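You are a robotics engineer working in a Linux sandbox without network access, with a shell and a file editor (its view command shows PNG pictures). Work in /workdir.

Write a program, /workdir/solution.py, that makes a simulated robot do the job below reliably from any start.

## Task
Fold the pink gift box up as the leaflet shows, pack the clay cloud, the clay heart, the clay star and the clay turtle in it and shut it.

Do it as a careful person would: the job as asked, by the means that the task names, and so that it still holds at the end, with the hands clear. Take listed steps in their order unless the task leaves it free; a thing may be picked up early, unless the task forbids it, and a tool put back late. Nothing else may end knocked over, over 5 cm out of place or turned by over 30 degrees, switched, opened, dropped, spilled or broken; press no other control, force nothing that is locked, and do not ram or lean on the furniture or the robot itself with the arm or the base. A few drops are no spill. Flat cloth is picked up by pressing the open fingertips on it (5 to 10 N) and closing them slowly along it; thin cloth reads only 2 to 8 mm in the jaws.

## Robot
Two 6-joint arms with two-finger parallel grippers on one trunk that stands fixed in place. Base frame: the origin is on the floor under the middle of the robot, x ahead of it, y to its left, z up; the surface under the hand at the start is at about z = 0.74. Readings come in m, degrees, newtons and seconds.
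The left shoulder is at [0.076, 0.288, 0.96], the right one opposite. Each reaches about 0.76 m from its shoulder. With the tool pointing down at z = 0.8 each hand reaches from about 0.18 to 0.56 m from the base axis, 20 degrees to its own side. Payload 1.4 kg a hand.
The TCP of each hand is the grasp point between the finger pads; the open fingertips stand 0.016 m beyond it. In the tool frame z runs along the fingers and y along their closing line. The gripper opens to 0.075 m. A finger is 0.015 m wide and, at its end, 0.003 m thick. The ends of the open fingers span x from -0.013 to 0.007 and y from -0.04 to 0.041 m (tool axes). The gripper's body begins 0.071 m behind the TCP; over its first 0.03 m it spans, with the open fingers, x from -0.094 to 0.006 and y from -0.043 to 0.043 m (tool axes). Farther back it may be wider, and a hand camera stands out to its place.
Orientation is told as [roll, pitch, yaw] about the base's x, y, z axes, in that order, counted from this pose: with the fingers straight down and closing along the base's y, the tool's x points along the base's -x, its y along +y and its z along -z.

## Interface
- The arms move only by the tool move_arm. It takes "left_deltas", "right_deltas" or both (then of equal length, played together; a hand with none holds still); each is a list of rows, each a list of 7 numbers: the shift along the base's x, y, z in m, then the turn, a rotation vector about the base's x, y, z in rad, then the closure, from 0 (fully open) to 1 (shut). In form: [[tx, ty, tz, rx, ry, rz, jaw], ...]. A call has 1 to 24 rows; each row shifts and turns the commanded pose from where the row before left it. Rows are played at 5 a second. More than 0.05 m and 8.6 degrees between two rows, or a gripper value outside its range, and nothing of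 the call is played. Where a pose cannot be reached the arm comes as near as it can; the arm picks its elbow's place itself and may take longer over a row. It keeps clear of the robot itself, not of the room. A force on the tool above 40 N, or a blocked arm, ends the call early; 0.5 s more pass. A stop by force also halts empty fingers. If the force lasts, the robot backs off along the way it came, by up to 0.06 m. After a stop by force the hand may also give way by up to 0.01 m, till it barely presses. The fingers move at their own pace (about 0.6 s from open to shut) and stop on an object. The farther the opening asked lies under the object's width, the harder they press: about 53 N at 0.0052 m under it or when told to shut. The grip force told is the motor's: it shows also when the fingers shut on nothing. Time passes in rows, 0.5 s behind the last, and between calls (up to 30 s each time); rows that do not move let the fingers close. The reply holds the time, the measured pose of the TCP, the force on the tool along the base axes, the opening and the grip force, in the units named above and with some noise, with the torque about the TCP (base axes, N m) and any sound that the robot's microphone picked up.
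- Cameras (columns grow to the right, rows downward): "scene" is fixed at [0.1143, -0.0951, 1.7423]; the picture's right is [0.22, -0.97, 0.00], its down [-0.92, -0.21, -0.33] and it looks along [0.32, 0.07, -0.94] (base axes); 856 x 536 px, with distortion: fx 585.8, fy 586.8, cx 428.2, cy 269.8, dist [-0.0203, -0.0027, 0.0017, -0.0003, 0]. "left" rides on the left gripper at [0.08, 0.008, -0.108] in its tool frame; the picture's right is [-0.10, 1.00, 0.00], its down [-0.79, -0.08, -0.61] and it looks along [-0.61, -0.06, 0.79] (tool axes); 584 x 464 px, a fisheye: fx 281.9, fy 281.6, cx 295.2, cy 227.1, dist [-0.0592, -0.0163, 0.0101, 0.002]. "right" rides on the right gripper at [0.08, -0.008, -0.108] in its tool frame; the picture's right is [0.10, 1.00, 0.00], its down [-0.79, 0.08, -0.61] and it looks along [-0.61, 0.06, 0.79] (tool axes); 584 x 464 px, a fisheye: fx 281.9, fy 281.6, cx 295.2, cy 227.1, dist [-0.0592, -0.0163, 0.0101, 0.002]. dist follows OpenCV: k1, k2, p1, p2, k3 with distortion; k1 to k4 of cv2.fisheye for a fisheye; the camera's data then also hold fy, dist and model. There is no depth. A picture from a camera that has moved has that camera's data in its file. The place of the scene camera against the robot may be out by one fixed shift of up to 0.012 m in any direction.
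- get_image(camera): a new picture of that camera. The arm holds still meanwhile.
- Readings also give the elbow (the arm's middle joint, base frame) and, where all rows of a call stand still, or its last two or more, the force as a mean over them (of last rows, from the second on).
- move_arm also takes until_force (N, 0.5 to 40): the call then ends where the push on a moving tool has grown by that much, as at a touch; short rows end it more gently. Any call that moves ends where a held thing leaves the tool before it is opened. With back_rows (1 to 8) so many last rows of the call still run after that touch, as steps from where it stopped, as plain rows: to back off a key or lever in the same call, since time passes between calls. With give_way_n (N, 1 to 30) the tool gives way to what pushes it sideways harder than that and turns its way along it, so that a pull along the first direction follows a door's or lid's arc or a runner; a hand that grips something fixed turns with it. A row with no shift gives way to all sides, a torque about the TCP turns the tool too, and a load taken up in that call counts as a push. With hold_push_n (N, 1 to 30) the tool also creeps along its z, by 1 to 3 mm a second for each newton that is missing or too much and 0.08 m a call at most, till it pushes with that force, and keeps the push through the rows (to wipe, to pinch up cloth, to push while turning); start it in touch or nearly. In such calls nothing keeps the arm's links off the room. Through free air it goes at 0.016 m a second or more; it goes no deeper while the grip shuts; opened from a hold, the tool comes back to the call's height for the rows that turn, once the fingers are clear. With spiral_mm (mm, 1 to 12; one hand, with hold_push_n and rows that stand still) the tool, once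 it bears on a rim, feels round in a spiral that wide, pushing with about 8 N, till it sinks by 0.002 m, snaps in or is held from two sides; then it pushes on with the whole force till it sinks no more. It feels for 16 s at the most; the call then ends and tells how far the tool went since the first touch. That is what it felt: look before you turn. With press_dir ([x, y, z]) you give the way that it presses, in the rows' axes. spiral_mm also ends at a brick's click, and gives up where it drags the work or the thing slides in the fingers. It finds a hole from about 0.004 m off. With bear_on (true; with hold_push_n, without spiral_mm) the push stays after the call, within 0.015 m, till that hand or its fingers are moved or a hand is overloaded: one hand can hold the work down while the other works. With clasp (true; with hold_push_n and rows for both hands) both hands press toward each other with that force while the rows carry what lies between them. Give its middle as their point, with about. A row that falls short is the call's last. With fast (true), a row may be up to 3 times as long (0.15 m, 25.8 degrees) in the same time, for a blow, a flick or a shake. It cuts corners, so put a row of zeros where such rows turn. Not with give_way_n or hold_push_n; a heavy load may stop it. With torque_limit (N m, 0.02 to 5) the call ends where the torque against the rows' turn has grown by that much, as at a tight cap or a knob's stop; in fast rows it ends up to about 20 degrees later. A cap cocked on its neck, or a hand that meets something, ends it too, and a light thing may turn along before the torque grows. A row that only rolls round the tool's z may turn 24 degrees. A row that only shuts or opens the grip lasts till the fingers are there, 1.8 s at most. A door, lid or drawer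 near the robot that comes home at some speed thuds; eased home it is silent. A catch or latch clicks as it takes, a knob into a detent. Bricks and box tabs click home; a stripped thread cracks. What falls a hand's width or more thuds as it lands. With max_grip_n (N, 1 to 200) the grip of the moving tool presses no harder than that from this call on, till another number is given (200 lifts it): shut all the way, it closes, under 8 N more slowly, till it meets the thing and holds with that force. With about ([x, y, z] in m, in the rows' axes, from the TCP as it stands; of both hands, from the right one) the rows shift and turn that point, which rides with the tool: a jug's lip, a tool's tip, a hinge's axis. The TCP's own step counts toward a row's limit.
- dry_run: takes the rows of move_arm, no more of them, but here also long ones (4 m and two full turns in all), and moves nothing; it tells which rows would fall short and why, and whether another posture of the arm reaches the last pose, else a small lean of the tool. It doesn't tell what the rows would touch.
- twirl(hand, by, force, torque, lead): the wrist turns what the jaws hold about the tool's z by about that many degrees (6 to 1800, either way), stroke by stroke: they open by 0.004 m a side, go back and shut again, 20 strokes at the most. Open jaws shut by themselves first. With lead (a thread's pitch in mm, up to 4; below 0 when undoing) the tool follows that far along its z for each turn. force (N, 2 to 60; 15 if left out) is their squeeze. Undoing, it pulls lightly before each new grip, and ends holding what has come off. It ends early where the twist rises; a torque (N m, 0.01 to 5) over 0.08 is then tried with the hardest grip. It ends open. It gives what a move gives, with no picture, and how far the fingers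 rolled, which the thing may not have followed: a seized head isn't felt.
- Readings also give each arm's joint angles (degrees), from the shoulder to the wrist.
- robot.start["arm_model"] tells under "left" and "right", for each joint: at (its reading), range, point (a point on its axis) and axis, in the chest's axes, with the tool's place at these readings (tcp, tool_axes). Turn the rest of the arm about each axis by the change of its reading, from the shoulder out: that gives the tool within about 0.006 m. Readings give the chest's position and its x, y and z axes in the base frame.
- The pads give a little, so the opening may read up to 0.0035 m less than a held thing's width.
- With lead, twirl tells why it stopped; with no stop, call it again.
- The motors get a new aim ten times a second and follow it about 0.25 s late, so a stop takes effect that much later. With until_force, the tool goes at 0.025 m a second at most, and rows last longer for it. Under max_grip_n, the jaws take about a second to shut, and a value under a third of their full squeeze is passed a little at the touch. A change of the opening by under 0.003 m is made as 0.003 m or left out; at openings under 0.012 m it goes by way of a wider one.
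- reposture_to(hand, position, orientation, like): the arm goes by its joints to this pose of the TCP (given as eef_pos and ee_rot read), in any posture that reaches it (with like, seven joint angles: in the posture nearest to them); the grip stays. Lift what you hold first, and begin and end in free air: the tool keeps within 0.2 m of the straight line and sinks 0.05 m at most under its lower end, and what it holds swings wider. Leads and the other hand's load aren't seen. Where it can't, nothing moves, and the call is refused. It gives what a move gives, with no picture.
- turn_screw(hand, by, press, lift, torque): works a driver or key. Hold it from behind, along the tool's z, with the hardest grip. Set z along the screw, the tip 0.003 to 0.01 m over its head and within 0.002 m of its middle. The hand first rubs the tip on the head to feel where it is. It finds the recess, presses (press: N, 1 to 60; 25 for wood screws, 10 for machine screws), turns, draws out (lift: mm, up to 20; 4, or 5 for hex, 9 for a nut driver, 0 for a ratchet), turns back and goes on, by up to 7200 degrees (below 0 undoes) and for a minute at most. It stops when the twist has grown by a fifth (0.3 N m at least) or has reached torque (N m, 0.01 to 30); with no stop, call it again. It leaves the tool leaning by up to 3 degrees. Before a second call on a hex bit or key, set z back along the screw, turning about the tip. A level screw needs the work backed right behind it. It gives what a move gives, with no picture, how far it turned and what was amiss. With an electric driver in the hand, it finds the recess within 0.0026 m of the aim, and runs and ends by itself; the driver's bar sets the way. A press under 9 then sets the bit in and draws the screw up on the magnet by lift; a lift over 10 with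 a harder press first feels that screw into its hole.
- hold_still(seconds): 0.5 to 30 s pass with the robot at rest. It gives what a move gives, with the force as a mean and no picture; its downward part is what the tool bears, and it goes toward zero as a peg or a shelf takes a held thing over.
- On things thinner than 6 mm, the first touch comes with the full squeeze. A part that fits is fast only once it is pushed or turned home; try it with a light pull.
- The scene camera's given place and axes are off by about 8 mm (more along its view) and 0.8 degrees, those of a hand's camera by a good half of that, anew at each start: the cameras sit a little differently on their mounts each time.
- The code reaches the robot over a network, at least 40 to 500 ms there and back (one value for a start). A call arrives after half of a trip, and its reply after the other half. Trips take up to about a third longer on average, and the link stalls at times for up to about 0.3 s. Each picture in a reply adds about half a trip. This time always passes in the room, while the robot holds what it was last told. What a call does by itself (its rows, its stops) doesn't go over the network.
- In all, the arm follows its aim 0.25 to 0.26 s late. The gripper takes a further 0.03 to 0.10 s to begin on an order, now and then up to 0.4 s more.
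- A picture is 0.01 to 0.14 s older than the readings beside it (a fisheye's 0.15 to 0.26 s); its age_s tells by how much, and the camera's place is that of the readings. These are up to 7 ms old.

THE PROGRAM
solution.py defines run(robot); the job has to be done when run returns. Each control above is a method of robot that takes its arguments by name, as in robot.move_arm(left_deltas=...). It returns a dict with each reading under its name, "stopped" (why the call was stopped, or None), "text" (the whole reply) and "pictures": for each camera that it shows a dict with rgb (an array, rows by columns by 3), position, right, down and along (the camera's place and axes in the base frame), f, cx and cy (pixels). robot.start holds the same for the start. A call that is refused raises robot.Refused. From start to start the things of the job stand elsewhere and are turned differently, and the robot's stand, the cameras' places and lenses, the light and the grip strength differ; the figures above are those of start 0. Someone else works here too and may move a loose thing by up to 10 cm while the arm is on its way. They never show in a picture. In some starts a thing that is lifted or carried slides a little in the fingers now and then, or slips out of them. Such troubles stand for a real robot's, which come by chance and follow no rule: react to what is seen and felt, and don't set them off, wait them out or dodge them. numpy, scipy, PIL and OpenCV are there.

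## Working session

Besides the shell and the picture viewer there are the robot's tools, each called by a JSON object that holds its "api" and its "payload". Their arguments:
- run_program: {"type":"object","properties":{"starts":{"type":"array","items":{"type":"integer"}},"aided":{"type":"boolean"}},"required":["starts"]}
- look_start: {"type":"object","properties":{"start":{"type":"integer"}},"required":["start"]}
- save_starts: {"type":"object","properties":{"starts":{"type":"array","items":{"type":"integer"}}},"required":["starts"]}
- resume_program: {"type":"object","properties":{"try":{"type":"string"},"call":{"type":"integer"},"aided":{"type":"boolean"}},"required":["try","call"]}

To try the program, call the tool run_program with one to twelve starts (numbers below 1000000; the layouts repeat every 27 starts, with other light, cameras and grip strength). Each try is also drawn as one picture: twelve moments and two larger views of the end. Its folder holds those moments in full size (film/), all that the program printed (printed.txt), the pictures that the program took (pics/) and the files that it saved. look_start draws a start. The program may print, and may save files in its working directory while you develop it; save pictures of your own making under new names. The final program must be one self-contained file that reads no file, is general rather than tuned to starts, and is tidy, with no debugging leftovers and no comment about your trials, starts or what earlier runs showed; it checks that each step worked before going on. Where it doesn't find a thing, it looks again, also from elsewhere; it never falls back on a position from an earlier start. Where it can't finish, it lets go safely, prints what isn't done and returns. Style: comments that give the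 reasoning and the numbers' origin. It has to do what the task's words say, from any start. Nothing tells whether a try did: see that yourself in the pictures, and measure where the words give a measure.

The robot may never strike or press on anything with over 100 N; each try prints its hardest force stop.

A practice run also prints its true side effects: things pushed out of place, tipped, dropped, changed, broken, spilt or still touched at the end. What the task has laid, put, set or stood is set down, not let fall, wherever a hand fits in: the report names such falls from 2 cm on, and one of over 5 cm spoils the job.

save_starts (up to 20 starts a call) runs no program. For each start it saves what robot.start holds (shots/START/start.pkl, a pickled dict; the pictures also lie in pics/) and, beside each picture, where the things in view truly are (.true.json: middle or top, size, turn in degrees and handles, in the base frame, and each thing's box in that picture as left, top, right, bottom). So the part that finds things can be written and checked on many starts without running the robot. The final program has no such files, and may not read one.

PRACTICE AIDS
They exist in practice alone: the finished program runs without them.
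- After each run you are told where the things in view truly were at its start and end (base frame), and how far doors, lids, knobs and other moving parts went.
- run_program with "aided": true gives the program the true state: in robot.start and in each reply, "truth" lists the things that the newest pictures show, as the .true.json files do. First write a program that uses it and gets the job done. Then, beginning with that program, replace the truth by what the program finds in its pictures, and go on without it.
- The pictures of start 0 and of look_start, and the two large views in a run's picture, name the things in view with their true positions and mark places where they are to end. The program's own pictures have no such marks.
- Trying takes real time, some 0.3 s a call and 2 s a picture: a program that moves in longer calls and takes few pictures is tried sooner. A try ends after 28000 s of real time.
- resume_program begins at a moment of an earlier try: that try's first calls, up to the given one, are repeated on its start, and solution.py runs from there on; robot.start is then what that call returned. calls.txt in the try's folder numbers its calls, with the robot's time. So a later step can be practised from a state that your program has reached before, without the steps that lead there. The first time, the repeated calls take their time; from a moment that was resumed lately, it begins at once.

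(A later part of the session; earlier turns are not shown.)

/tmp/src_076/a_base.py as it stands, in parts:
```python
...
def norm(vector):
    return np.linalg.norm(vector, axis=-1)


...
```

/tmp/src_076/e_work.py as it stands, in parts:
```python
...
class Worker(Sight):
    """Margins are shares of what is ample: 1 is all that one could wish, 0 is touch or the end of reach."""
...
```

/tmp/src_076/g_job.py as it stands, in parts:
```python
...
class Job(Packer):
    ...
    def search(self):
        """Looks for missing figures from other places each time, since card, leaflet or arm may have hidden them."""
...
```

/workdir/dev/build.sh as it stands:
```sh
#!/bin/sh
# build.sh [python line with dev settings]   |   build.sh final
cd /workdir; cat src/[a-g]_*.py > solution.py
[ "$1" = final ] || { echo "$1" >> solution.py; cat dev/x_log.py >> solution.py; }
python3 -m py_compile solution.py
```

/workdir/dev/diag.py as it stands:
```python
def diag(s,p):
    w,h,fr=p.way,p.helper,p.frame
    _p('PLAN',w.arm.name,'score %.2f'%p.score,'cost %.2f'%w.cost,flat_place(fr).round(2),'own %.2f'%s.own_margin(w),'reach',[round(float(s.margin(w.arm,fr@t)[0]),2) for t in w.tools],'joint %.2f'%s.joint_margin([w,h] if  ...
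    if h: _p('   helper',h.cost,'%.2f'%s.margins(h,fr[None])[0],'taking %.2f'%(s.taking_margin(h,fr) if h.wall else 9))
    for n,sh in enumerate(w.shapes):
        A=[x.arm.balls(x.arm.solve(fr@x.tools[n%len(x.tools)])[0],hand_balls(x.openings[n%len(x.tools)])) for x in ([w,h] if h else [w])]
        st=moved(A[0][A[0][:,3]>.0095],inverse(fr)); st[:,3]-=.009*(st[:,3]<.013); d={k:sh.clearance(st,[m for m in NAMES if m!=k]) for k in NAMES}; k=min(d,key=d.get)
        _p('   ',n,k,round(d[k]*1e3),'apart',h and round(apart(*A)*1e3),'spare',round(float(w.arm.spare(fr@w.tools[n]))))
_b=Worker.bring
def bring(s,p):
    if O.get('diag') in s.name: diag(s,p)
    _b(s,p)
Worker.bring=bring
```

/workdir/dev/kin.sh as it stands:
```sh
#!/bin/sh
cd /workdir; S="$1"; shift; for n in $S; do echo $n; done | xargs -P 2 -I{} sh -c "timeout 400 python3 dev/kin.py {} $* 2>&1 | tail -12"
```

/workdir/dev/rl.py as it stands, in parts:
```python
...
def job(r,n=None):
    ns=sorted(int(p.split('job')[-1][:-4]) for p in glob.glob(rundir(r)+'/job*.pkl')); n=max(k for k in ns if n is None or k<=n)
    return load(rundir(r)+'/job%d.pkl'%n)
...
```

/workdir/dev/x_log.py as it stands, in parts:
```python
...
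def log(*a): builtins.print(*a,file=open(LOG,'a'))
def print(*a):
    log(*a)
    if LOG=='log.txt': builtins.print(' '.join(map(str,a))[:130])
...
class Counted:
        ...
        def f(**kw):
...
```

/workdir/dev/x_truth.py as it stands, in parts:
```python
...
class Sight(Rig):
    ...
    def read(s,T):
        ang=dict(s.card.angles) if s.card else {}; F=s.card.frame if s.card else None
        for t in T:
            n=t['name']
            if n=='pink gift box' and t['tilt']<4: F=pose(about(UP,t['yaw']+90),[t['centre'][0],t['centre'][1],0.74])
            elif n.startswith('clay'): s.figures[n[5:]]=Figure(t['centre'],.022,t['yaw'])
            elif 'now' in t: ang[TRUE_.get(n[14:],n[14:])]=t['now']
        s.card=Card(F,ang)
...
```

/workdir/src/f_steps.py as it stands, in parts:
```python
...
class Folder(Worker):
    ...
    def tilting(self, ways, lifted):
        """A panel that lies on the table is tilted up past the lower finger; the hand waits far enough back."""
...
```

```bash
cd /workdir
grep -n "LEAF" dev/kin.py dev/tj.py | cut -c1-260 | head; timeout 570 dev/kin.sh "15 21 4 3" | cut -c1-200
```

```text
dev/kin.py:28:    a,b=np.array(LEAF[N%27]).reshape(2,2); d=unit(b-a); A=np.array([[d[1],-d[0]],d]); s.leaflet=A,np.array([A@a-.025,A@b+[.15,.015]])
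dev/tj.py:31:    a,b=np.array(LEAF[N%27]).reshape(2,2); d=unit(b-a); A=np.array([[d[1],-d[0]],d]); s.leaflet=A,np.array([A@a-.015,A@b+[.15,.015]]); return np.array([[*a,0],[*b,0]])
21 ok 137s robot 1130s puheas puclas pustas pustas putuas putuas rafisi:1.55 rafisi:1.00 ralesi:0.39 fo4ea:0.54 fo3ea:0.52 fo2ea:0.14 fo1ea:0.34 rafr:0.31 rofrov:0.56 raba:0.75 belewi:0.62 beriwi:0.43
15 ok 158s robot 1093s puheas putuas putuas <s r0.68 l56 ro39 b22> pustas pustas rafisi:0.94 ralesi:0.85 fo4ea:0.54 fo3ea:0.55 fo2ea:0.43 fo1ea:0.41 rafr:0.48 rofrov:0.80 raba:0.77 belewi:0.62 beriwi:
4 ok 162s robot 1102s putuas pustas pustas rafisi:1.45 rafisi:1.00 ralesi:0.82 fo4ea:0.67 fo3ea:0.65 fo2ea:0.36 fo1ea:0.40 rafr:0.10 rofrov:0.28 raba:0.53 belewi:0.72 beriwi:0.45 befl:0.65 pacl:0.88 p
3 ok 147s robot 1196s <t r0.29 l40 ro29 b22> putuas pustas <hH r0.53 l38 ro-0 b22> puheas puheas rafisi:1.35 rafisi:0.93 ralesi:0.84 fo4ea:0.61 fo3ea:0.58 fo2ea:0.38 fo1ea:0.49 rafr:0.42 rofrov:0.69 r
```

```bash
cd /workdir; cat > /tmp/q3.py <<'E'
exec(open('dev/rl.py').read())
import os
Worker.robot_allows=lambda *a: True
Folder.crease=lambda s,plan,*a: setattr(s,'got',plan)
which=sys.argv[1]; o=[]
for d in sorted(glob.glob('runs/07[06]_start*')):
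    r=d[5:]; txt=open(d+'/log.txt').read(); m=re.search(r'STEP (\d+) t=\d+ raising the %s\n   plan .* score (\S+)'%which,txt)
    if not m: continue
    S=job(r,int(m[1])); S.table=getattr(S,'table',(-np.inf,np.inf)); S.fickle=0
    try: (S.raise_front if which=='front' else S.back)(); w=S.got.way; o.append('%s %s>%.2f(%.0f)'%(r[9:],m[2],S.got.score,1e3*norm((w.tools[0]-w.tools[1])[:3,3])))
    except Trouble as t: o.append('%s %s>%s'%(r[9:],m[2],t))
print(which,'; '.join(o))
E
python3 /tmp/q3.py front & python3 /tmp/q3.py back; wait
```

```text
back 100 0.78>0.78(45); 101 0.79>0.79(45); 102 0.76>0.76(60); 106 0.82>0.79(60); 111 0.63>0.63(45); 84 0.64>0.64(45); 85 0.74>0.74(45); 92 0.68>0.66(60); 94 0.73>0.73(45); 97 0.79>0.79(45); 98 0.71>0.69(60); 112 0.73>0.73(45); 129 0.74>0.72(60); 135 0.75>0.74(60); 138 0.66>0.66(45); 139 0.56>0.56(45); 140 0.79>0.79(45); 143 0.78>0.78(45); 154 0.78>0.78(45); 156 0.73>0.72(60); 166 0.51>0.51(45); 183 0.73>0.68(60)
front 100 0.39>0.38(75); 101 0.57>0.57(75); 102 0.34>0.34(75); 106 0.40>0.37(60); 111 0.37>0.23(75); 84 0.43>0.43(75); 85 0.06>0.07(75); 92 0.49>0.44(75); 94 0.33>0.18(75); 97 0.34>0.34(75); 98 0.34>0.32(75); 112 -0.09>-0.16(60); 129 0.32>0.42(75); 135 0.39>0.37(60); 138 0.37>0.37(60); 139 -0.20>-0.20(60); 140 0.53>0.51(75); 143 0.47>0.47(60); 150 0.41>0.39(60); 154 0.47>0.45(75); 156 0.32>0.32(75); 166 -0.18>-0.18(60); 183 0.35>0.33(75)
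```

```bash
cd /workdir; dev/build.sh final; rm -rf /tmp/src_077; cp -r src /tmp/src_077; cp solution.py old/solution_077.py; tail -3 solution.py
```

```text
        with contextlib.suppress(Trouble):
            job.park(*job.arms)
    print(f"Not done: {undone}, and what follows it." if undone else "The box is folded, packed and shut.")
```

{"api": "run_program", "payload": {"starts": [189,190,191,192,193,194,195,196,197,198,199,200]}}

```text
start 189: the program ran to its end; ended at 1563 s after 712 calls; force stops 0; side effects: none; picture: runs/077_start189/film.png
truly, at the start (base frame, m): pink gift box middle [0.353, -0.079, 0.741], turned -87.0 degrees; clay cloud middle [0.467, 0.232, 0.749], turned -117.0 degrees; pink gift box inside top [0.354, -0.079, 0.743], turned -87.0 degrees; clay heart middle [0.505, 0.09, 0.749], turned -57.0 degrees; clay star middle [0.49, -0.348, 0.749], turned -131.0 degrees; clay turtle middle [0.666, -0.236, 0.749], turned 84.0 degrees; pink gift box left side middle [0.348, 0.023, 0.741], turned to -0.0 degrees (shut 90.0, open 0.0); pink gift box left front ear middle [0.241, 0.018, 0.741], turned to -0.0 degrees (shut 90.0, open 0.0); pink gift box left back ear middle [0.455, 0.028, 0.741], turned to 0.0 degrees (shut 90.0, open 0.0); pink gift box right side middle [0.357, -0.181, 0.741], turned to -0.0 degrees (shut 90.0, open 0.0); pink gift box right front ear middle [0.25, -0.186, 0.741], turned to -0.0 degrees (shut 90.0, open 0.0); pink gift box front wall middle [0.245, -0.084, 0.741], turned to -0.0 degrees (shut 90.0, open 0.0); pink gift box wall top middle [0.217, -0.085, 0.741], turned to -0.0 degrees (shut 90.0, open 0.0); pink gift box back wall middle [0.46, -0.074, 0.741], turned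 to -0.0 degrees (shut 90.0, open 0.0); pink gift box inner wall middle [0.188, -0.087, 0.741], turned to 0.0 degrees (shut 90.0, open 0.0); pink gift box right back ear middle [0.464, -0.176, 0.741], turned to 0.0 degrees (shut 90.0, open 0.0)
truly, at the end (base frame, m): pink gift box inside top [0.392, -0.072, 0.743], turned -17.0 degrees; pink gift box wall top middle [0.368, -0.149, 0.793], turned to 87.4 degrees (shut 90.0, open 0.0); pink gift box front wall middle [0.367, -0.152, 0.767], turned to 89.4 degrees (shut 90.0, open 0.0); pink gift box inner wall middle [0.369, -0.145, 0.768], turned to 91.8 degrees (shut 90.0, open 0.0); pink gift box lid flap middle [0.37, -0.142, 0.765], turned to 86.8 degrees (shut 90.0, open 0.0); pink gift box lid middle [0.393, -0.069, 0.789], turned to 93.2 degrees (shut 90.0, open 0.0); pink gift box left side middle [0.318, -0.051, 0.767], turned to 89.5 degrees (shut 90.0, open 0.0); pink gift box left lid wing middle [0.324, -0.05, 0.769], turned to 92.0 degrees (shut 90.0, open 0.0); pink gift box right side middle [0.464, -0.097, 0.767], turned to 90.2 degrees (shut 90.0, open 0.0); pink gift box left back ear middle [0.368, 0.015, 0.767], turned to 89.6 degrees (shut 90.0, open 0.0); pink gift box back wall middle [0.415, 0.004, 0.767], turned to 89.2 degrees (shut 90.0, open 0.0); box leaflet middle [0.682, 0.263, 0.873], turned -88.0 degrees
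truly, parts that move: pink gift box left side turns from 90 (shut) to 0 (open) degrees: -0 at the start, -0 to 143.4 on the way, 89.5 at the end; pink gift box left front ear turns from 90 (shut) to 0 (open) degrees: -0 at the start, -20.1 to 141.6 on the way, 89.6 at the end; pink gift box left back ear turns from 90 (shut) to 0 (open) degrees: 0 at the start, -20.1 to 151.3 on the way, 89.6 at the end; pink gift box right side turns from 90 (shut) to 0 (open) degrees: -0 at the start, -0.5 to 148.4 on the way, 90.2 at the end; pink gift box right front ear turns from 90 (shut) to 0 (open) degrees: -0 at the start, -27.8 to 141.9 on the way, 89.6 at the end; pink gift box front wall turns from 90 (shut) to 0 (open) degrees: -0 at the start, -1.6 to 91.5 on the way, 89.4 at the end; pink gift box wall top turns from 90 (shut) to 0 (open) degrees: -0 at the start, -0.4 to 97.9 on the way, 87.4 at the end; pink gift box back wall turns from 90 (shut) to 0 (open) degrees: -0 at the start, -1.2 to 90.5 on the way, 89.2 at the end
The box is folded, packed and shut.

start 190: the program ran to its end; ended at 1838 s after 827 calls; force stops 1, the hardest at 40 N; side effects: none; picture: runs/077_start190/film.png
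truly, at the start (base frame, m): pink gift box middle [0.334, -0.034, 0.741], turned -106.0 degrees; clay cloud middle [0.365, 0.286, 0.749], turned -68.0 degrees; pink gift box inside top [0.335, -0.034, 0.743], turned -106.0 degrees; clay heart middle [0.432, 0.156, 0.749], turned 53.0 degrees; clay star middle [0.586, -0.293, 0.749], turned 86.0 degrees; clay turtle middle [0.5, -0.25, 0.749], turned -169.0 degrees; pink gift box left front ear middle [0.257, 0.093, 0.741], turned to -0.0 degrees (shut 90.0, open 0.0); pink gift box left side middle [0.361, 0.064, 0.741], turned to -0.0 degrees (shut 90.0, open 0.0); pink gift box front wall middle [0.23, -0.005, 0.741], turned to -0.0 degrees (shut 90.0, open 0.0); pink gift box wall top middle [0.202, 0.002, 0.741], turned to -0.0 degrees (shut 90.0, open 0.0); pink gift box left back ear middle [0.464, 0.036, 0.741], turned to 0.0 degrees (shut 90.0, open 0.0); pink gift box inner wall middle [0.175, 0.01, 0.741], turned to 0.0 degrees (shut 90.0, open 0.0); pink gift box back wall middle [0.437, -0.063, 0.741], turned to -0.0 degrees (shut 90.0, open 0.0); pink gift box right front ear middle [0.203, -0.104, 0.741], turned to -0.0 degrees (shut 90.0, open 0.0); pink gift box right side middle [0.306, -0.132, 0.741], turned to -0.0 degrees (shut 90.0, open 0.0); pink gift box left lid wing middle [0.563, -0.003, 0.741], turned to 0.0 degrees (shut 90.0, open 0.0)
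truly, at the end (base frame, m): pink gift box back wall middle [0.39, -0.195, 0.767], turned to 87.6 degrees (shut 90.0, open 0.0); pink gift box lid middle [0.421, -0.126, 0.791], turned to 93.4 degrees (shut 90.0, open 0.0); pink gift box right lid wing middle [0.357, -0.095, 0.772], turned to 92.1 degrees (shut 90.0, open 0.0); pink gift box right side middle [0.354, -0.089, 0.767], turned to 90.0 degrees (shut 90.0, open 0.0); pink gift box left side middle [0.494, -0.151, 0.767], turned to 90.1 degrees (shut 90.0, open 0.0); pink gift box wall top middle [0.456, -0.048, 0.793], turned to 87.2 degrees (shut 90.0, open 0.0); pink gift box lid flap middle [0.452, -0.056, 0.769], turned to 86.4 degrees (shut 90.0, open 0.0); pink gift box inner wall middle [0.454, -0.051, 0.768], turned to 92.0 degrees (shut 90.0, open 0.0); pink gift box front wall middle [0.457, -0.045, 0.767], turned to 89.4 degrees (shut 90.0, open 0.0); box leaflet middle [0.65, 0.285, 0.873], turned -101.0 degrees
truly, parts that move: pink gift box left front ear turns from 90 (shut) to 0 (open) degrees: -0 at the start, -27.8 to 141.7 on the way, 89.6 at the end; pink gift box left side turns from 90 (shut) to 0 (open) degrees: -0 at the start, -0 to 148.4 on the way, 90.1 at the end; pink gift box front wall turns from 90 (shut) to 0 (open) degrees: -0 at the start, -3.2 to 91.4 on the way, 89.4 at the end; pink gift box wall top turns from 90 (shut) to 0 (open) degrees: -0 at the start, -0 to 97.9 on the way, 87.2 at the end; pink gift box left back ear turns from 90 (shut) to 0 (open) degrees: 0 at the start, -27.9 to 144.9 on the way, 89.5 at the end; pink gift box inner wall turns from 90 (shut) to 0 (open) degrees: 0 at the start, 0 to 111.9 on the way, 92 at the end; pink gift box back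 wall turns from 90 (shut) to 0 (open) degrees: -0 at the start, -1 to 90.5 on the way, 87.6 at the end; pink gift box right front ear turns from 90 (shut) to 0 (open) degrees: -0 at the start, -27.8 to 142 on the way, 89.6 at the end
Trouble in putting the turtle aside: the turtle is not in the right hand
Trouble in packing the star: stopped in row 3 (left hand): the held thing left the tool; the commanded pose is now the measured one
Trouble in packing the heart: stopped in row 3 (left hand): the held thing left the tool; the commanded pose is now the measured one
Trouble in packing the heart: stopped in row 3 (left hand): the held thing left the tool; the commanded pose is now the measured one
The box is folded, packed and shut.

start 191: the program ran to its end; ended at 2021 s after 846 calls; force stops 0; side effects: none; picture: runs/077_start191/film.png
truly, at the start (base frame, m): pink gift box middle [0.339, -0.055, 0.741], turned -101.0 degrees; clay cloud middle [0.514, 0.209, 0.749], turned 104.0 degrees; pink gift box inside top [0.341, -0.055, 0.743], turned -101.0 degrees; clay heart middle [0.359, 0.214, 0.749], turned -60.0 degrees; clay star middle [0.741, -0.218, 0.749], turned 155.0 degrees; clay turtle middle [0.514, -0.263, 0.749], turned -30.0 degrees; pink gift box right side middle [0.32, -0.155, 0.741], turned to -0.0 degrees (shut 90.0, open 0.0); pink gift box right back ear middle [0.425, -0.175, 0.741], turned to 0.0 degrees (shut 90.0, open 0.0); pink gift box left front ear middle [0.254, 0.066, 0.741], turned to -0.0 degrees (shut 90.0, open 0.0); pink gift box left side middle [0.359, 0.046, 0.741], turned to -0.0 degrees (shut 90.0, open 0.0); pink gift box back wall middle [0.445, -0.075, 0.741], turned to -0.0 degrees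 (shut 90.0, open 0.0); pink gift box right front ear middle [0.214, -0.134, 0.741], turned to -0.0 degrees (shut 90.0, open 0.0); pink gift box front wall middle [0.234, -0.034, 0.741], turned to -0.0 degrees (shut 90.0, open 0.0); pink gift box right lid wing middle [0.53, -0.186, 0.741], turned to 0.0 degrees (shut 90.0, open 0.0); pink gift box wall top middle [0.206, -0.028, 0.741], turned to -0.0 degrees (shut 90.0, open 0.0); pink gift box left back ear middle [0.464, 0.025, 0.741], turned to 0.0 degrees (shut 90.0, open 0.0)
truly, at the end (base frame, m): pink gift box wall top middle [0.377, -0.137, 0.793], turned to 85.9 degrees (shut 90.0, open 0.0); pink gift box front wall middle [0.376, -0.14, 0.767], turned to 89.5 degrees (shut 90.0, open 0.0); pink gift box lid flap middle [0.377, -0.129, 0.772], turned to 87.4 degrees (shut 90.0, open 0.0); pink gift box inner wall middle [0.377, -0.133, 0.768], turned to 93.3 degrees (shut 90.0, open 0.0); pink gift box left side middle [0.304, -0.055, 0.767], turned to 90.8 degrees (shut 90.0, open 0.0); pink gift box left lid wing middle [0.309, -0.051, 0.773], turned to 93.2 degrees (shut 90.0, open 0.0); pink gift box lid middle [0.38, -0.051, 0.793], turned to 92.3 degrees (shut 90.0, open 0.0); pink gift box left back ear middle [0.336, 0.022, 0.767], turned to 89.5 degrees (shut 90.0, open 0.0); pink gift box right side middle [0.457, -0.062, 0.767], turned to 89.5 degrees (shut 90.0, open 0.0); pink gift box back wall middle [0.384, 0.024, 0.767], turned to 87.5 degrees (shut 90.0, open 0.0); box leaflet middle [0.671, 0.294, 0.873], turned -90.0 degrees
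truly, parts that move: pink gift box right side turns from 90 (shut) to 0 (open) degrees: -0 at the start, -0.2 to 142.7 on the way, 89.5 at the end; pink gift box right back ear turns from 90 (shut) to 0 (open) degrees: 0 at the start, -18.1 to 143.1 on the way, 89.4 at the end; pink gift box left front ear turns from 90 (shut) to 0 (open) degrees: -0 at the start, -23 to 142.2 on the way, 89.6 at the end; pink gift box left side turns from 90 (shut) to 0 (open) degrees: -0 at the start, -0 to 144.5 on the way, 90.8 at the end; pink gift box back wall turns from 90 (shut) to 0 (open) degrees: -0 at the start, -2 to 90.5 on the way, 87.5 at the end; pink gift box right front ear turns from 90 (shut) to 0 (open) degrees: -0 at the start, -18.2 to 139.5 on the way, 89.6 at the end; pink gift box front wall turns from 90 (shut) to 0 (open) degrees: -0 at the start, -3.9 to 94.4 on the way, 89.5 at the end; pink gift box right lid wing turns from 90 (shut) to 0 (open) degrees: 0 at the start, 0 to 155.7 on the way, 92.2 at the end
Trouble in raising the first side: the blank slips off the finger
Trouble in rolling the front over: the card does not look as it should
Trouble in rolling the front over: the inner wall is not down
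Trouble in packing the star: stopped in row 3 (left hand): the held thing left the tool; the commanded pose is now the measured one
The box is folded, packed and shut.

start 192: the program ran to its end; ended at 1773 s after 774 calls; force stops 0; side effects: none; picture: runs/077_start192/film.png
truly, at the start (base frame, m): pink gift box middle [0.416, -0.057, 0.741], turned 170.0 degrees; clay cloud middle [0.644, 0.155, 0.749], turned 78.0 degrees; pink gift box inside top [0.416, -0.059, 0.743], turned 170.0 degrees; clay heart middle [0.587, -0.27, 0.749], turned -73.0 degrees; clay star middle [0.262, -0.202, 0.749], turned -92.0 degrees; clay turtle middle [0.22, -0.063, 0.749], turned 86.0 degrees; pink gift box right front ear middle [0.334, 0.066, 0.741], turned to -0.0 degrees (shut 90.0, open 0.0); pink gift box wall top middle [0.44, 0.077, 0.741], turned to -0.0 degrees (shut 90.0, open 0.0); pink gift box front wall middle [0.435, 0.048, 0.741], turned to -0.0 degrees (shut 90.0, open 0.0); pink gift box inner wall middle [0.445, 0.105, 0.741], turned to 0.0 degrees (shut 90.0, open 0.0); pink gift box right side middle [0.316, -0.04, 0.741], turned to -0.0 degrees (shut 90.0, open 0.0); pink gift box right back ear middle [0.298, -0.145, 0.741], turned to 0.0 degrees (shut 90.0, open 0.0); pink gift box right lid wing middle [0.29, -0.251, 0.741], turned to 0.0 degrees (shut 90.0, open 0.0); pink gift box back wall middle [0.398, -0.163, 0.741], turned to -0.0 degrees (shut 90.0, open 0.0); pink gift box lid middle [0.381, -0.264, 0.741], turned to 0.0 degrees (shut 90.0, open 0.0); pink gift box left front ear middle [0.535, 0.031, 0.741], turned to -0.0 degrees (shut 90.0, open 0.0)
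truly, at the end (base frame, m): pink gift box middle [0.431, -0.011, 0.741], turned -167.0 degrees; pink gift box wall top middle [0.414, 0.066, 0.793], turned to 87.0 degrees (shut 90.0, open 0.0); pink gift box front wall middle [0.413, 0.069, 0.767], turned to 89.4 degrees (shut 90.0, open 0.0); pink gift box back wall middle [0.45, -0.091, 0.767], turned to 87.6 degrees (shut 90.0, open 0.0); pink gift box right lid wing middle [0.363, -0.031, 0.771], turned to 92.2 degrees (shut 90.0, open 0.0); pink gift box inner wall middle [0.414, 0.062, 0.768], turned to 92.2 degrees (shut 90.0, open 0.0); pink gift box right side middle [0.356, -0.028, 0.767], turned to 89.6 degrees (shut 90.0, open 0.0); pink gift box lid flap middle [0.415, 0.058, 0.767], turned to 85.9 degrees (shut 90.0, open 0.0); pink gift box lid middle [0.433, -0.018, 0.79], turned to 93.9 degrees (shut 90.0, open 0.0)
truly, parts that move: pink gift box right front ear turns from 90 (shut) to 0 (open) degrees: -0 at the start, -24.8 to 141 on the way, 89.6 at the end; pink gift box wall top turns from 90 (shut) to 0 (open) degrees: -0 at the start, -0.6 to 97.3 on the way, 87 at the end; pink gift box front wall turns from 90 (shut) to 0 (open) degrees: -0 at the start, -2.7 to 92.1 on the way, 89.4 at the end; pink gift box inner wall turns from 90 (shut) to 0 (open) degrees: 0 at the start, -0.1 to 110.5 on the way, 92.2 at the end; pink gift box right side turns from 90 (shut) to 0 (open) degrees: -0 at the start, -0 to 147.1 on the way, 89.6 at the end; pink gift box right back ear turns from 90 (shut) to 0 (open) degrees: 0 at the start, -25.1 to 150.7 on the way, 89.4 at the end; pink gift box right lid wing turns from 90 (shut) to 0 (open) degrees: 0 at the start, -0.1 to 156.4 on the way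, 92.2 at the end; pink gift box back wall turns from 90 (shut) to 0 (open) degrees: -0 at the start, -0.8 to 90.5 on the way, 87.6 at the end
Trouble in putting the star aside: the star is not in the right hand
Trouble in packing the turtle: stopped in row 3 (left hand): the held thing left the tool; the commanded pose is now the measured one
The box is folded, packed and shut.

start 193: the program ran to its end; ended at 2217 s after 846 calls; force stops 0; side effects: none; picture: runs/077_start193/film.png
truly, at the start (base frame, m): pink gift box middle [0.302, 0.079, 0.741], turned -102.0 degrees; clay cloud middle [0.352, 0.308, 0.749], turned -136.0 degrees; pink gift box inside top [0.303, 0.079, 0.743], turned -102.0 degrees; clay heart middle [0.331, 0.42, 0.749], turned -89.0 degrees; clay star middle [0.572, -0.137, 0.749], turned 153.0 degrees; clay turtle middle [0.294, -0.099, 0.749], turned -35.0 degrees; pink gift box left side middle [0.322, 0.179, 0.741], turned to -0.0 degrees (shut 90.0, open 0.0); pink gift box left back ear middle [0.427, 0.158, 0.741], turned to 0.0 degrees (shut 90.0, open 0.0); pink gift box left front ear middle [0.217, 0.201, 0.741], turned to -0.0 degrees (shut 90.0, open 0.0); box leaflet middle [0.595, 0.403, 0.873], turned -106.0 degrees; pink gift box back wall middle [0.407, 0.058, 0.741], turned to -0.0 degrees (shut 90.0, open 0.0); pink gift box left lid wing middle [0.528, 0.127, 0.741], turned to 0.0 degrees (shut 90.0, open 0.0); pink gift box front wall middle [0.197, 0.101, 0.741], turned to -0.0 degrees (shut 90.0, open 0.0); pink gift box wall top middle [0.168, 0.107, 0.741], turned to -0.0 degrees (shut 90.0, open 0.0); pink gift box lid middle [0.507, 0.038, 0.741], turned to 0.0 degrees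 (shut 90.0, open 0.0); pink gift box inner wall middle [0.14, 0.112, 0.741], turned to -0.0 degrees (shut 90.0, open 0.0)
truly, at the end (base frame, m): pink gift box back wall middle [0.404, -0.127, 0.767], turned to 88.3 degrees (shut 90.0, open 0.0); pink gift box right lid wing middle [0.345, -0.04, 0.769], turned to 92.0 degrees (shut 90.0, open 0.0); pink gift box right side middle [0.34, -0.035, 0.767], turned to 89.6 degrees (shut 90.0, open 0.0); pink gift box lid middle [0.415, -0.052, 0.789], turned to 94.1 degrees (shut 90.0, open 0.0); pink gift box wall top middle [0.427, 0.032, 0.793], turned to 88.0 degrees (shut 90.0, open 0.0); pink gift box front wall middle [0.428, 0.035, 0.767], turned to 89.4 degrees (shut 90.0, open 0.0); box leaflet middle [0.595, 0.403, 0.873], turned -106.0 degrees; pink gift box inner wall middle [0.427, 0.028, 0.768], turned to 91.2 degrees (shut 90.0, open 0.0); pink gift box lid flap middle [0.426, 0.024, 0.765], turned to 85.7 degrees (shut 90.0, open 0.0); pink gift box left side middle [0.492, -0.057, 0.767], turned to 90.8 degrees (shut 90.0, open 0.0)
truly, parts that move: pink gift box left side turns from 90 (shut) to 0 (open) degrees: -0 at the start, -0 to 159 on the way, 90.8 at the end; pink gift box left back ear turns from 90 (shut) to 0 (open) degrees: 0 at the start, -72.4 to 150.4 on the way, 89.5 at the end; pink gift box left front ear turns from 90 (shut) to 0 (open) degrees: -0 at the start, -72.5 to 140 on the way, 89.6 at the end; pink gift box back wall turns from 90 (shut) to 0 (open) degrees: -0 at the start, -0 to 90.5 on the way, 88.3 at the end; pink gift box left lid wing turns from 90 (shut) to 0 (open) degrees: 0 at the start, 0 to 155.9 on the way, 92.2 at the end; pink gift box front wall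 turns from 90 (shut) to 0 (open) degrees: -0 at the start, -2 to 90.6 on the way, 89.4 at the end; pink gift box wall top turns from 90 (shut) to 0 (open) degrees: -0 at the start, -0.4 to 98.2 on the way, 88 at the end; pink gift box lid turns from 90 (shut) to 0 (open) degrees: 0 at the start, -2.3 to 94.1 on the way, 94.1 at the end
Trouble in putting the star aside: stopped in row 3 (right hand): the held thing left the tool; the commanded pose is now the measured one
Trouble in folding 4 ears: the card does not look as it should
Trouble in folding 1 ears: the right hand has no hold of the card
Trouble in folding 1 ears: the right hand has no hold of the card
Trouble in folding 1 ears: the right hand has no hold of the card
The box is folded, packed and shut.

start 194: the program ran to its end; ended at 1421 s after 652 calls; force stops 1, the hardest at 40 N; side effects: none; picture: runs/077_start194/film.png
truly, at the start (base frame, m): pink gift box middle [0.371, 0.045, 0.741], turned -103.0 degrees; clay cloud middle [0.484, 0.327, 0.749], turned 79.0 degrees; pink gift box inside top [0.373, 0.045, 0.743], turned -103.0 degrees; clay heart middle [0.391, 0.229, 0.749], turned -161.0 degrees; clay star middle [0.471, -0.209, 0.749], turned 44.0 degrees; clay turtle middle [0.549, -0.179, 0.749], turned 47.0 degrees; pink gift box left front ear middle [0.29, 0.169, 0.741], turned to -0.0 degrees (shut 90.0, open 0.0); pink gift box front wall middle [0.267, 0.07, 0.741], turned to -0.0 degrees (shut 90.0, open 0.0); pink gift box wall top middle [0.238, 0.076, 0.741], turned to -0.0 degrees (shut 90.0, open 0.0); pink gift box left side middle [0.394, 0.144, 0.741], turned to -0.0 degrees (shut 90.0, open 0.0); pink gift box inner wall middle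 [0.211, 0.083, 0.741], turned to 0.0 degrees (shut 90.0, open 0.0); pink gift box right front ear middle [0.243, -0.029, 0.741], turned to -0.0 degrees (shut 90.0, open 0.0); pink gift box left back ear middle [0.498, 0.12, 0.741], turned to 0.0 degrees (shut 90.0, open 0.0); pink gift box right side middle [0.347, -0.054, 0.741], turned to -0.0 degrees (shut 90.0, open 0.0); pink gift box back wall middle [0.475, 0.02, 0.741], turned to -0.0 degrees (shut 90.0, open 0.0); pink gift box right back ear middle [0.451, -0.079, 0.741], turned to 0.0 degrees (shut 90.0, open 0.0)
truly, at the end (base frame, m): pink gift box middle [0.397, 0.052, 0.741], turned 7.0 degrees; pink gift box left back ear middle [0.339, 0.124, 0.767], turned to 89.4 degrees (shut 90.0, open 0.0); pink gift box back wall middle [0.386, 0.134, 0.767], turned to 87.5 degrees (shut 90.0, open 0.0); pink gift box left lid wing middle [0.326, 0.047, 0.774], turned to 92.3 degrees (shut 90.0, open 0.0); pink gift box lid middle [0.396, 0.059, 0.793], turned to 92.0 degrees (shut 90.0, open 0.0); pink gift box left side middle [0.321, 0.042, 0.767], turned to 89.5 degrees (shut 90.0, open 0.0); pink gift box wall top middle [0.407, -0.026, 0.793], turned to 87.8 degrees (shut 90.0, open 0.0); pink gift box front wall middle [0.407, -0.029, 0.767], turned to 89.4 degrees (shut 90.0, open 0.0); pink gift box inner wall middle [0.407, -0.022, 0.768], turned to 91.4 degrees (shut 90.0, open 0.0); pink gift box lid flap middle [0.406, -0.018, 0.773], turned to 87.6 degrees (shut 90.0, open 0.0); pink gift box right side middle [0.473, 0.062, 0.767], turned to 89.9 degrees (shut 90.0, open 0.0)
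truly, parts that move: pink gift box left front ear turns from 90 (shut) to 0 (open) degrees: -0 at the start, -28.5 to 141.8 on the way, 89.6 at the end; pink gift box front wall turns from 90 (shut) to 0 (open) degrees: -0 at the start, -3.2 to 90.9 on the way, 89.4 at the end; pink gift box wall top turns from 90 (shut) to 0 (open) degrees: -0 at the start, -0.5 to 97.4 on the way, 87.8 at the end; pink gift box left side turns from 90 (shut) to 0 (open) degrees: -0 at the start, -0.7 to 148.7 on the way, 89.5 at the end; pink gift box inner wall turns from 90 (shut) to 0 (open) degrees: 0 at the start, -0.1 to 112.1 on the way, 91.4 at the end; pink gift box right front ear turns from 90 (shut) to 0 (open) degrees: -0 at the start, -30.8 to 141.9 on the way, 89.6 at the end; pink gift box left back ear turns from 90 (shut) to 0 (open) degrees: 0 at the start, -29 to 150.7 on the way, 89.4 at the end; pink gift box right side turns from 90 (shut) to 0 (open) degrees: -0 at the start, -0 to 149.3 on the way, 89.9 at the end
The box is folded, packed and shut.

start 195: the program ran to its end; ended at 1546 s after 726 calls; force stops 1, the hardest at 40 N; side effects: none; picture: runs/077_start195/film.png
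truly, at the start (base frame, m): pink gift box middle [0.41, -0.146, 0.741], turned -101.0 degrees; clay cloud middle [0.503, 0.07, 0.749], turned -137.0 degrees; pink gift box inside top [0.412, -0.147, 0.743], turned -101.0 degrees; clay heart middle [0.493, 0.162, 0.749], turned 46.0 degrees; clay star middle [0.595, -0.347, 0.749], turned 174.0 degrees; clay turtle middle [0.474, -0.352, 0.749], turned -176.0 degrees; pink gift box right side middle [0.39, -0.246, 0.741], turned to -0.0 degrees (shut 90.0, open 0.0); pink gift box right front ear middle [0.285, -0.225, 0.741], turned to -0.0 degrees (shut 90.0, open 0.0); pink gift box left front ear middle [0.325, -0.025, 0.741], turned to -0.0 degrees (shut 90.0, open 0.0); pink gift box front wall middle [0.305, -0.125, 0.741], turned to -0.0 degrees (shut 90.0, open 0.0); pink gift box wall top middle [0.277, -0.119, 0.741], turned to -0.0 degrees (shut 90.0, open 0.0); pink gift box right back ear middle [0.495, -0.267, 0.741], turned to 0.0 degrees (shut 90.0, open 0.0); pink gift box inner wall middle [0.249, -0.114, 0.741], turned to 0.0 degrees (shut 90.0, open 0.0); pink gift box back wall middle [0.516, -0.168, 0.741], turned to -0.0 degrees (shut 90.0, open 0.0); pink gift box left side middle [0.431, -0.046, 0.741], turned to -0.0 degrees (shut 90.0, open 0.0); pink gift box left back ear middle [0.535, -0.068, 0.741], turned to 0.0 degrees (shut 90.0, open 0.0)
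truly, at the end (base frame, m): pink gift box left back ear middle [0.361, 0.071, 0.767], turned to 89.5 degrees (shut 90.0, open 0.0); pink gift box wall top middle [0.4, -0.088, 0.793], turned to 83.1 degrees (shut 90.0, open 0.0); pink gift box front wall middle [0.399, -0.091, 0.767], turned to 89.5 degrees (shut 90.0, open 0.0); pink gift box inner wall middle [0.4, -0.084, 0.768], turned to 96.1 degrees (shut 90.0, open 0.0); pink gift box back wall middle [0.409, 0.073, 0.767], turned to 87.5 degrees (shut 90.0, open 0.0); pink gift box lid flap middle [0.4, -0.08, 0.771], turned to 87.2 degrees (shut 90.0, open 0.0); pink gift box left lid wing middle [0.333, -0.002, 0.773], turned to 91.7 degrees (shut 90.0, open 0.0); pink gift box left side middle [0.328, -0.005, 0.767], turned to 90.0 degrees (shut 90.0, open 0.0); pink gift box lid middle [0.405, -0.002, 0.792], turned to 92.5 degrees (shut 90.0, open 0.0); pink gift box right side middle [0.48, -0.014, 0.767], turned to 90.4 degrees (shut 90.0, open 0.0)
truly, parts that move: pink gift box right side turns from 90 (shut) to 0 (open) degrees: -0 at the start, -0.2 to 148.6 on the way, 90.4 at the end; pink gift box right front ear turns from 90 (shut) to 0 (open) degrees: -0 at the start, -28 to 141.4 on the way, 89.6 at the end; pink gift box left front ear turns from 90 (shut) to 0 (open) degrees: -0 at the start, -22.5 to 142 on the way, 89.6 at the end; pink gift box front wall turns from 90 (shut) to 0 (open) degrees: -0 at the start, -2.1 to 91 on the way, 89.5 at the end; pink gift box wall top turns from 90 (shut) to 0 (open) degrees: -0 at the start, -0 to 97.7 on the way, 83.1 at the end; pink gift box right back ear turns from 90 (shut) to 0 (open) degrees: 0 at the start, -28.5 to 145.4 on the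 way, 89.5 at the end; pink gift box inner wall turns from 90 (shut) to 0 (open) degrees: 0 at the start, -0.3 to 110.1 on the way, 96.1 at the end; pink gift box back wall turns from 90 (shut) to 0 (open) degrees: -0 at the start, -1.3 to 90.5 on the way, 87.5 at the end
Trouble in packing the heart: the heart is not in the left hand
The box is folded, packed and shut.

start 196: the program ran to its end; ended at 1449 s after 668 calls; force stops 1, the hardest at 40 N; side effects: none; picture: runs/077_start196/film.png
truly, at the start (base frame, m): pink gift box middle [0.335, -0.003, 0.741], turned -127.0 degrees; clay cloud middle [0.517, 0.167, 0.749], turned -125.0 degrees; pink gift box inside top [0.336, -0.004, 0.743], turned -127.0 degrees; clay heart middle [0.41, 0.205, 0.749], turned -56.0 degrees; clay star middle [0.319, -0.287, 0.749], turned -116.0 degrees; clay turtle middle [0.531, -0.312, 0.749], turned -20.0 degrees; pink gift box right back ear middle [0.359, -0.149, 0.741], turned to 0.0 degrees (shut 90.0, open 0.0); pink gift box right side middle [0.274, -0.085, 0.741], turned to -0.0 degrees (shut 90.0, open 0.0); pink gift box back wall middle [0.421, -0.067, 0.741], turned to -0.0 degrees (shut 90.0, open 0.0); pink gift box right lid wing middle [0.45, -0.203, 0.741], turned to 0.0 degrees (shut 90.0, open 0.0); pink gift box right front ear middle [0.187, -0.021, 0.741], turned to -0.0 degrees (shut 90.0, open 0.0); pink gift box lid middle [0.502, -0.128, 0.741], turned to 0.0 degrees (shut 90.0, open 0.0); pink gift box front wall middle [0.248, 0.061, 0.741], turned to -0.0 degrees (shut 90.0, open 0.0); pink gift box wall top middle [0.225, 0.078, 0.741], turned to -0.0 degrees (shut 90.0, open 0.0); pink gift box left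 back ear middle [0.481, 0.015, 0.741], turned to 0.0 degrees (shut 90.0, open 0.0); pink gift box left side middle [0.396, 0.079, 0.741], turned to -0.0 degrees (shut 90.0, open 0.0)
truly, at the end (base frame, m): pink gift box inside top [0.426, 0.029, 0.743], turned -20.0 degrees; pink gift box left back ear middle [0.408, 0.118, 0.767], turned to 90.1 degrees (shut 90.0, open 0.0); pink gift box wall top middle [0.399, -0.046, 0.793], turned to 86.5 degrees (shut 90.0, open 0.0); pink gift box left lid wing middle [0.36, 0.056, 0.77], turned to 92.2 degrees (shut 90.0, open 0.0); pink gift box left side middle [0.354, 0.054, 0.767], turned to 89.6 degrees (shut 90.0, open 0.0); pink gift box front wall middle [0.398, -0.049, 0.767], turned to 89.4 degrees (shut 90.0, open 0.0); pink gift box back wall middle [0.454, 0.105, 0.767], turned to 88.7 degrees (shut 90.0, open 0.0); pink gift box inner wall middle [0.4, -0.042, 0.768], turned to 92.7 degrees (shut 90.0, open 0.0); pink gift box lid middle [0.428, 0.034, 0.789], turned to 93.7 degrees (shut 90.0, open 0.0); pink gift box right side middle [0.498, 0.001, 0.767], turned to 89.6 degrees (shut 90.0, open 0.0)
truly, parts that move: pink gift box right back ear turns from 90 (shut) to 0 (open) degrees: 0 at the start, -28.7 to 151 on the way, 89.5 at the end; pink gift box right side turns from 90 (shut) to 0 (open) degrees: -0 at the start, -0 to 148.7 on the way, 89.6 at the end; pink gift box back wall turns from 90 (shut) to 0 (open) degrees: -0 at the start, -1.3 to 90.5 on the way, 88.7 at the end; pink gift box right lid wing turns from 90 (shut) to 0 (open) degrees: 0 at the start, 0 to 156.5 on the way, 92.4 at the end; pink gift box right front ear turns from 90 (shut) to 0 (open) degrees: -0 at the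 start, -28.2 to 140.8 on the way, 89.6 at the end; pink gift box lid turns from 90 (shut) to 0 (open) degrees: 0 at the start, -2.3 to 93.7 on the way, 93.7 at the end; pink gift box front wall turns from 90 (shut) to 0 (open) degrees: -0 at the start, -4.1 to 91.3 on the way, 89.4 at the end; pink gift box wall top turns from 90 (shut) to 0 (open) degrees: -0 at the start, -0 to 97.2 on the way, 86.5 at the end
Trouble in packing the star: the star is not in the left hand
The box is folded, packed and shut.

start 197: the program ran to its end; ended at 1531 s after 703 calls; force stops 0; side effects: none; picture: runs/077_start197/film.png
truly, at the start (base frame, m): pink gift box middle [0.397, 0.055, 0.741], turned -116.0 degrees; clay cloud middle [0.445, 0.261, 0.749], turned -111.0 degrees; pink gift box inside top [0.399, 0.054, 0.743], turned -116.0 degrees; clay heart middle [0.334, 0.28, 0.749], turned -35.0 degrees; clay star middle [0.606, -0.211, 0.749], turned 177.0 degrees; clay turtle middle [0.757, -0.126, 0.749], turned 41.0 degrees; pink gift box left front ear middle [0.344, 0.193, 0.741], turned to -0.0 degrees (shut 90.0, open 0.0); pink gift box left side middle [0.441, 0.147, 0.741], turned to -0.0 degrees (shut 90.0, open 0.0); pink gift box front wall middle [0.3, 0.101, 0.741], turned to -0.0 degrees (shut 90.0, open 0.0); pink gift box wall top middle [0.274, 0.113, 0.741], turned to -0.0 degrees (shut 90.0, open 0.0); pink gift box inner wall middle [0.248, 0.126, 0.741], turned to 0.0 degrees (shut 90.0, open 0.0); pink gift box left back ear middle [0.537, 0.101, 0.741], turned to 0.0 degrees (shut 90.0, open 0.0); pink gift box right front ear middle [0.256, 0.009, 0.741], turned to -0.0 degrees (shut 90.0, open 0.0); pink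 gift box back wall middle [0.494, 0.008, 0.741], turned to -0.0 degrees (shut 90.0, open 0.0); pink gift box right side middle [0.353, -0.037, 0.741], turned to -0.0 degrees (shut 90.0, open 0.0); pink gift box right back ear middle [0.449, -0.083, 0.741], turned to 0.0 degrees (shut 90.0, open 0.0)
truly, at the end (base frame, m): pink gift box middle [0.433, 0.065, 0.741], turned -6.0 degrees; pink gift box left back ear middle [0.393, 0.148, 0.767], turned to 89.4 degrees (shut 90.0, open 0.0); pink gift box back wall middle [0.442, 0.147, 0.767], turned to 87.5 degrees (shut 90.0, open 0.0); pink gift box left lid wing middle [0.362, 0.076, 0.774], turned to 92.0 degrees (shut 90.0, open 0.0); pink gift box left side middle [0.357, 0.073, 0.767], turned to 89.5 degrees (shut 90.0, open 0.0); pink gift box lid middle [0.434, 0.072, 0.794], turned to 91.7 degrees (shut 90.0, open 0.0); pink gift box wall top middle [0.424, -0.013, 0.793], turned to 87.5 degrees (shut 90.0, open 0.0); pink gift box front wall middle [0.424, -0.016, 0.767], turned to 89.4 degrees (shut 90.0, open 0.0); pink gift box inner wall middle [0.425, -0.009, 0.768], turned to 91.6 degrees (shut 90.0, open 0.0); pink gift box lid flap middle [0.425, -0.005, 0.774], turned to 87.9 degrees (shut 90.0, open 0.0); pink gift box right side middle [0.509, 0.057, 0.767], turned to 89.6 degrees (shut 90.0, open 0.0)
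truly, parts that move: pink gift box left front ear turns from 90 (shut) to 0 (open) degrees: -0 at the start, -28.5 to 141.7 on the way, 89.6 at the end; pink gift box left side turns from 90 (shut) to 0 (open) degrees: -0 at the start, -1 to 148.7 on the way, 89.5 at the end; pink gift box front wall turns from 90 (shut) to 0 (open) degrees: -0 at the start, -1.7 to 91.4 on the way, 89.4 at the end; pink gift box wall top turns from 90 (shut) to 0 (open) degrees: -0 at the start, -0.4 to 96.4 on the way, 87.5 at the end; pink gift box inner wall turns from 90 (shut) to 0 (open) degrees: 0 at the start, 0 to 110.3 on the way, 91.6 at the end; pink gift box left back ear turns from 90 (shut) to 0 (open) degrees: 0 at the start, -29 to 151 on the way, 89.4 at the end; pink gift box right front ear turns from 90 (shut) to 0 (open) degrees: -0 at the start, -28.8 to 141.3 on the way, 89.6 at the end; pink gift box back wall turns from 90 (shut) to 0 (open) degrees: -0 at the start, -0 to 90.5 on the way, 87.5 at the end
The box is folded, packed and shut.

start 198: the program ran to its end; ended at 1753 s after 695 calls; force stops 0; side effects: none; picture: runs/077_start198/film.png
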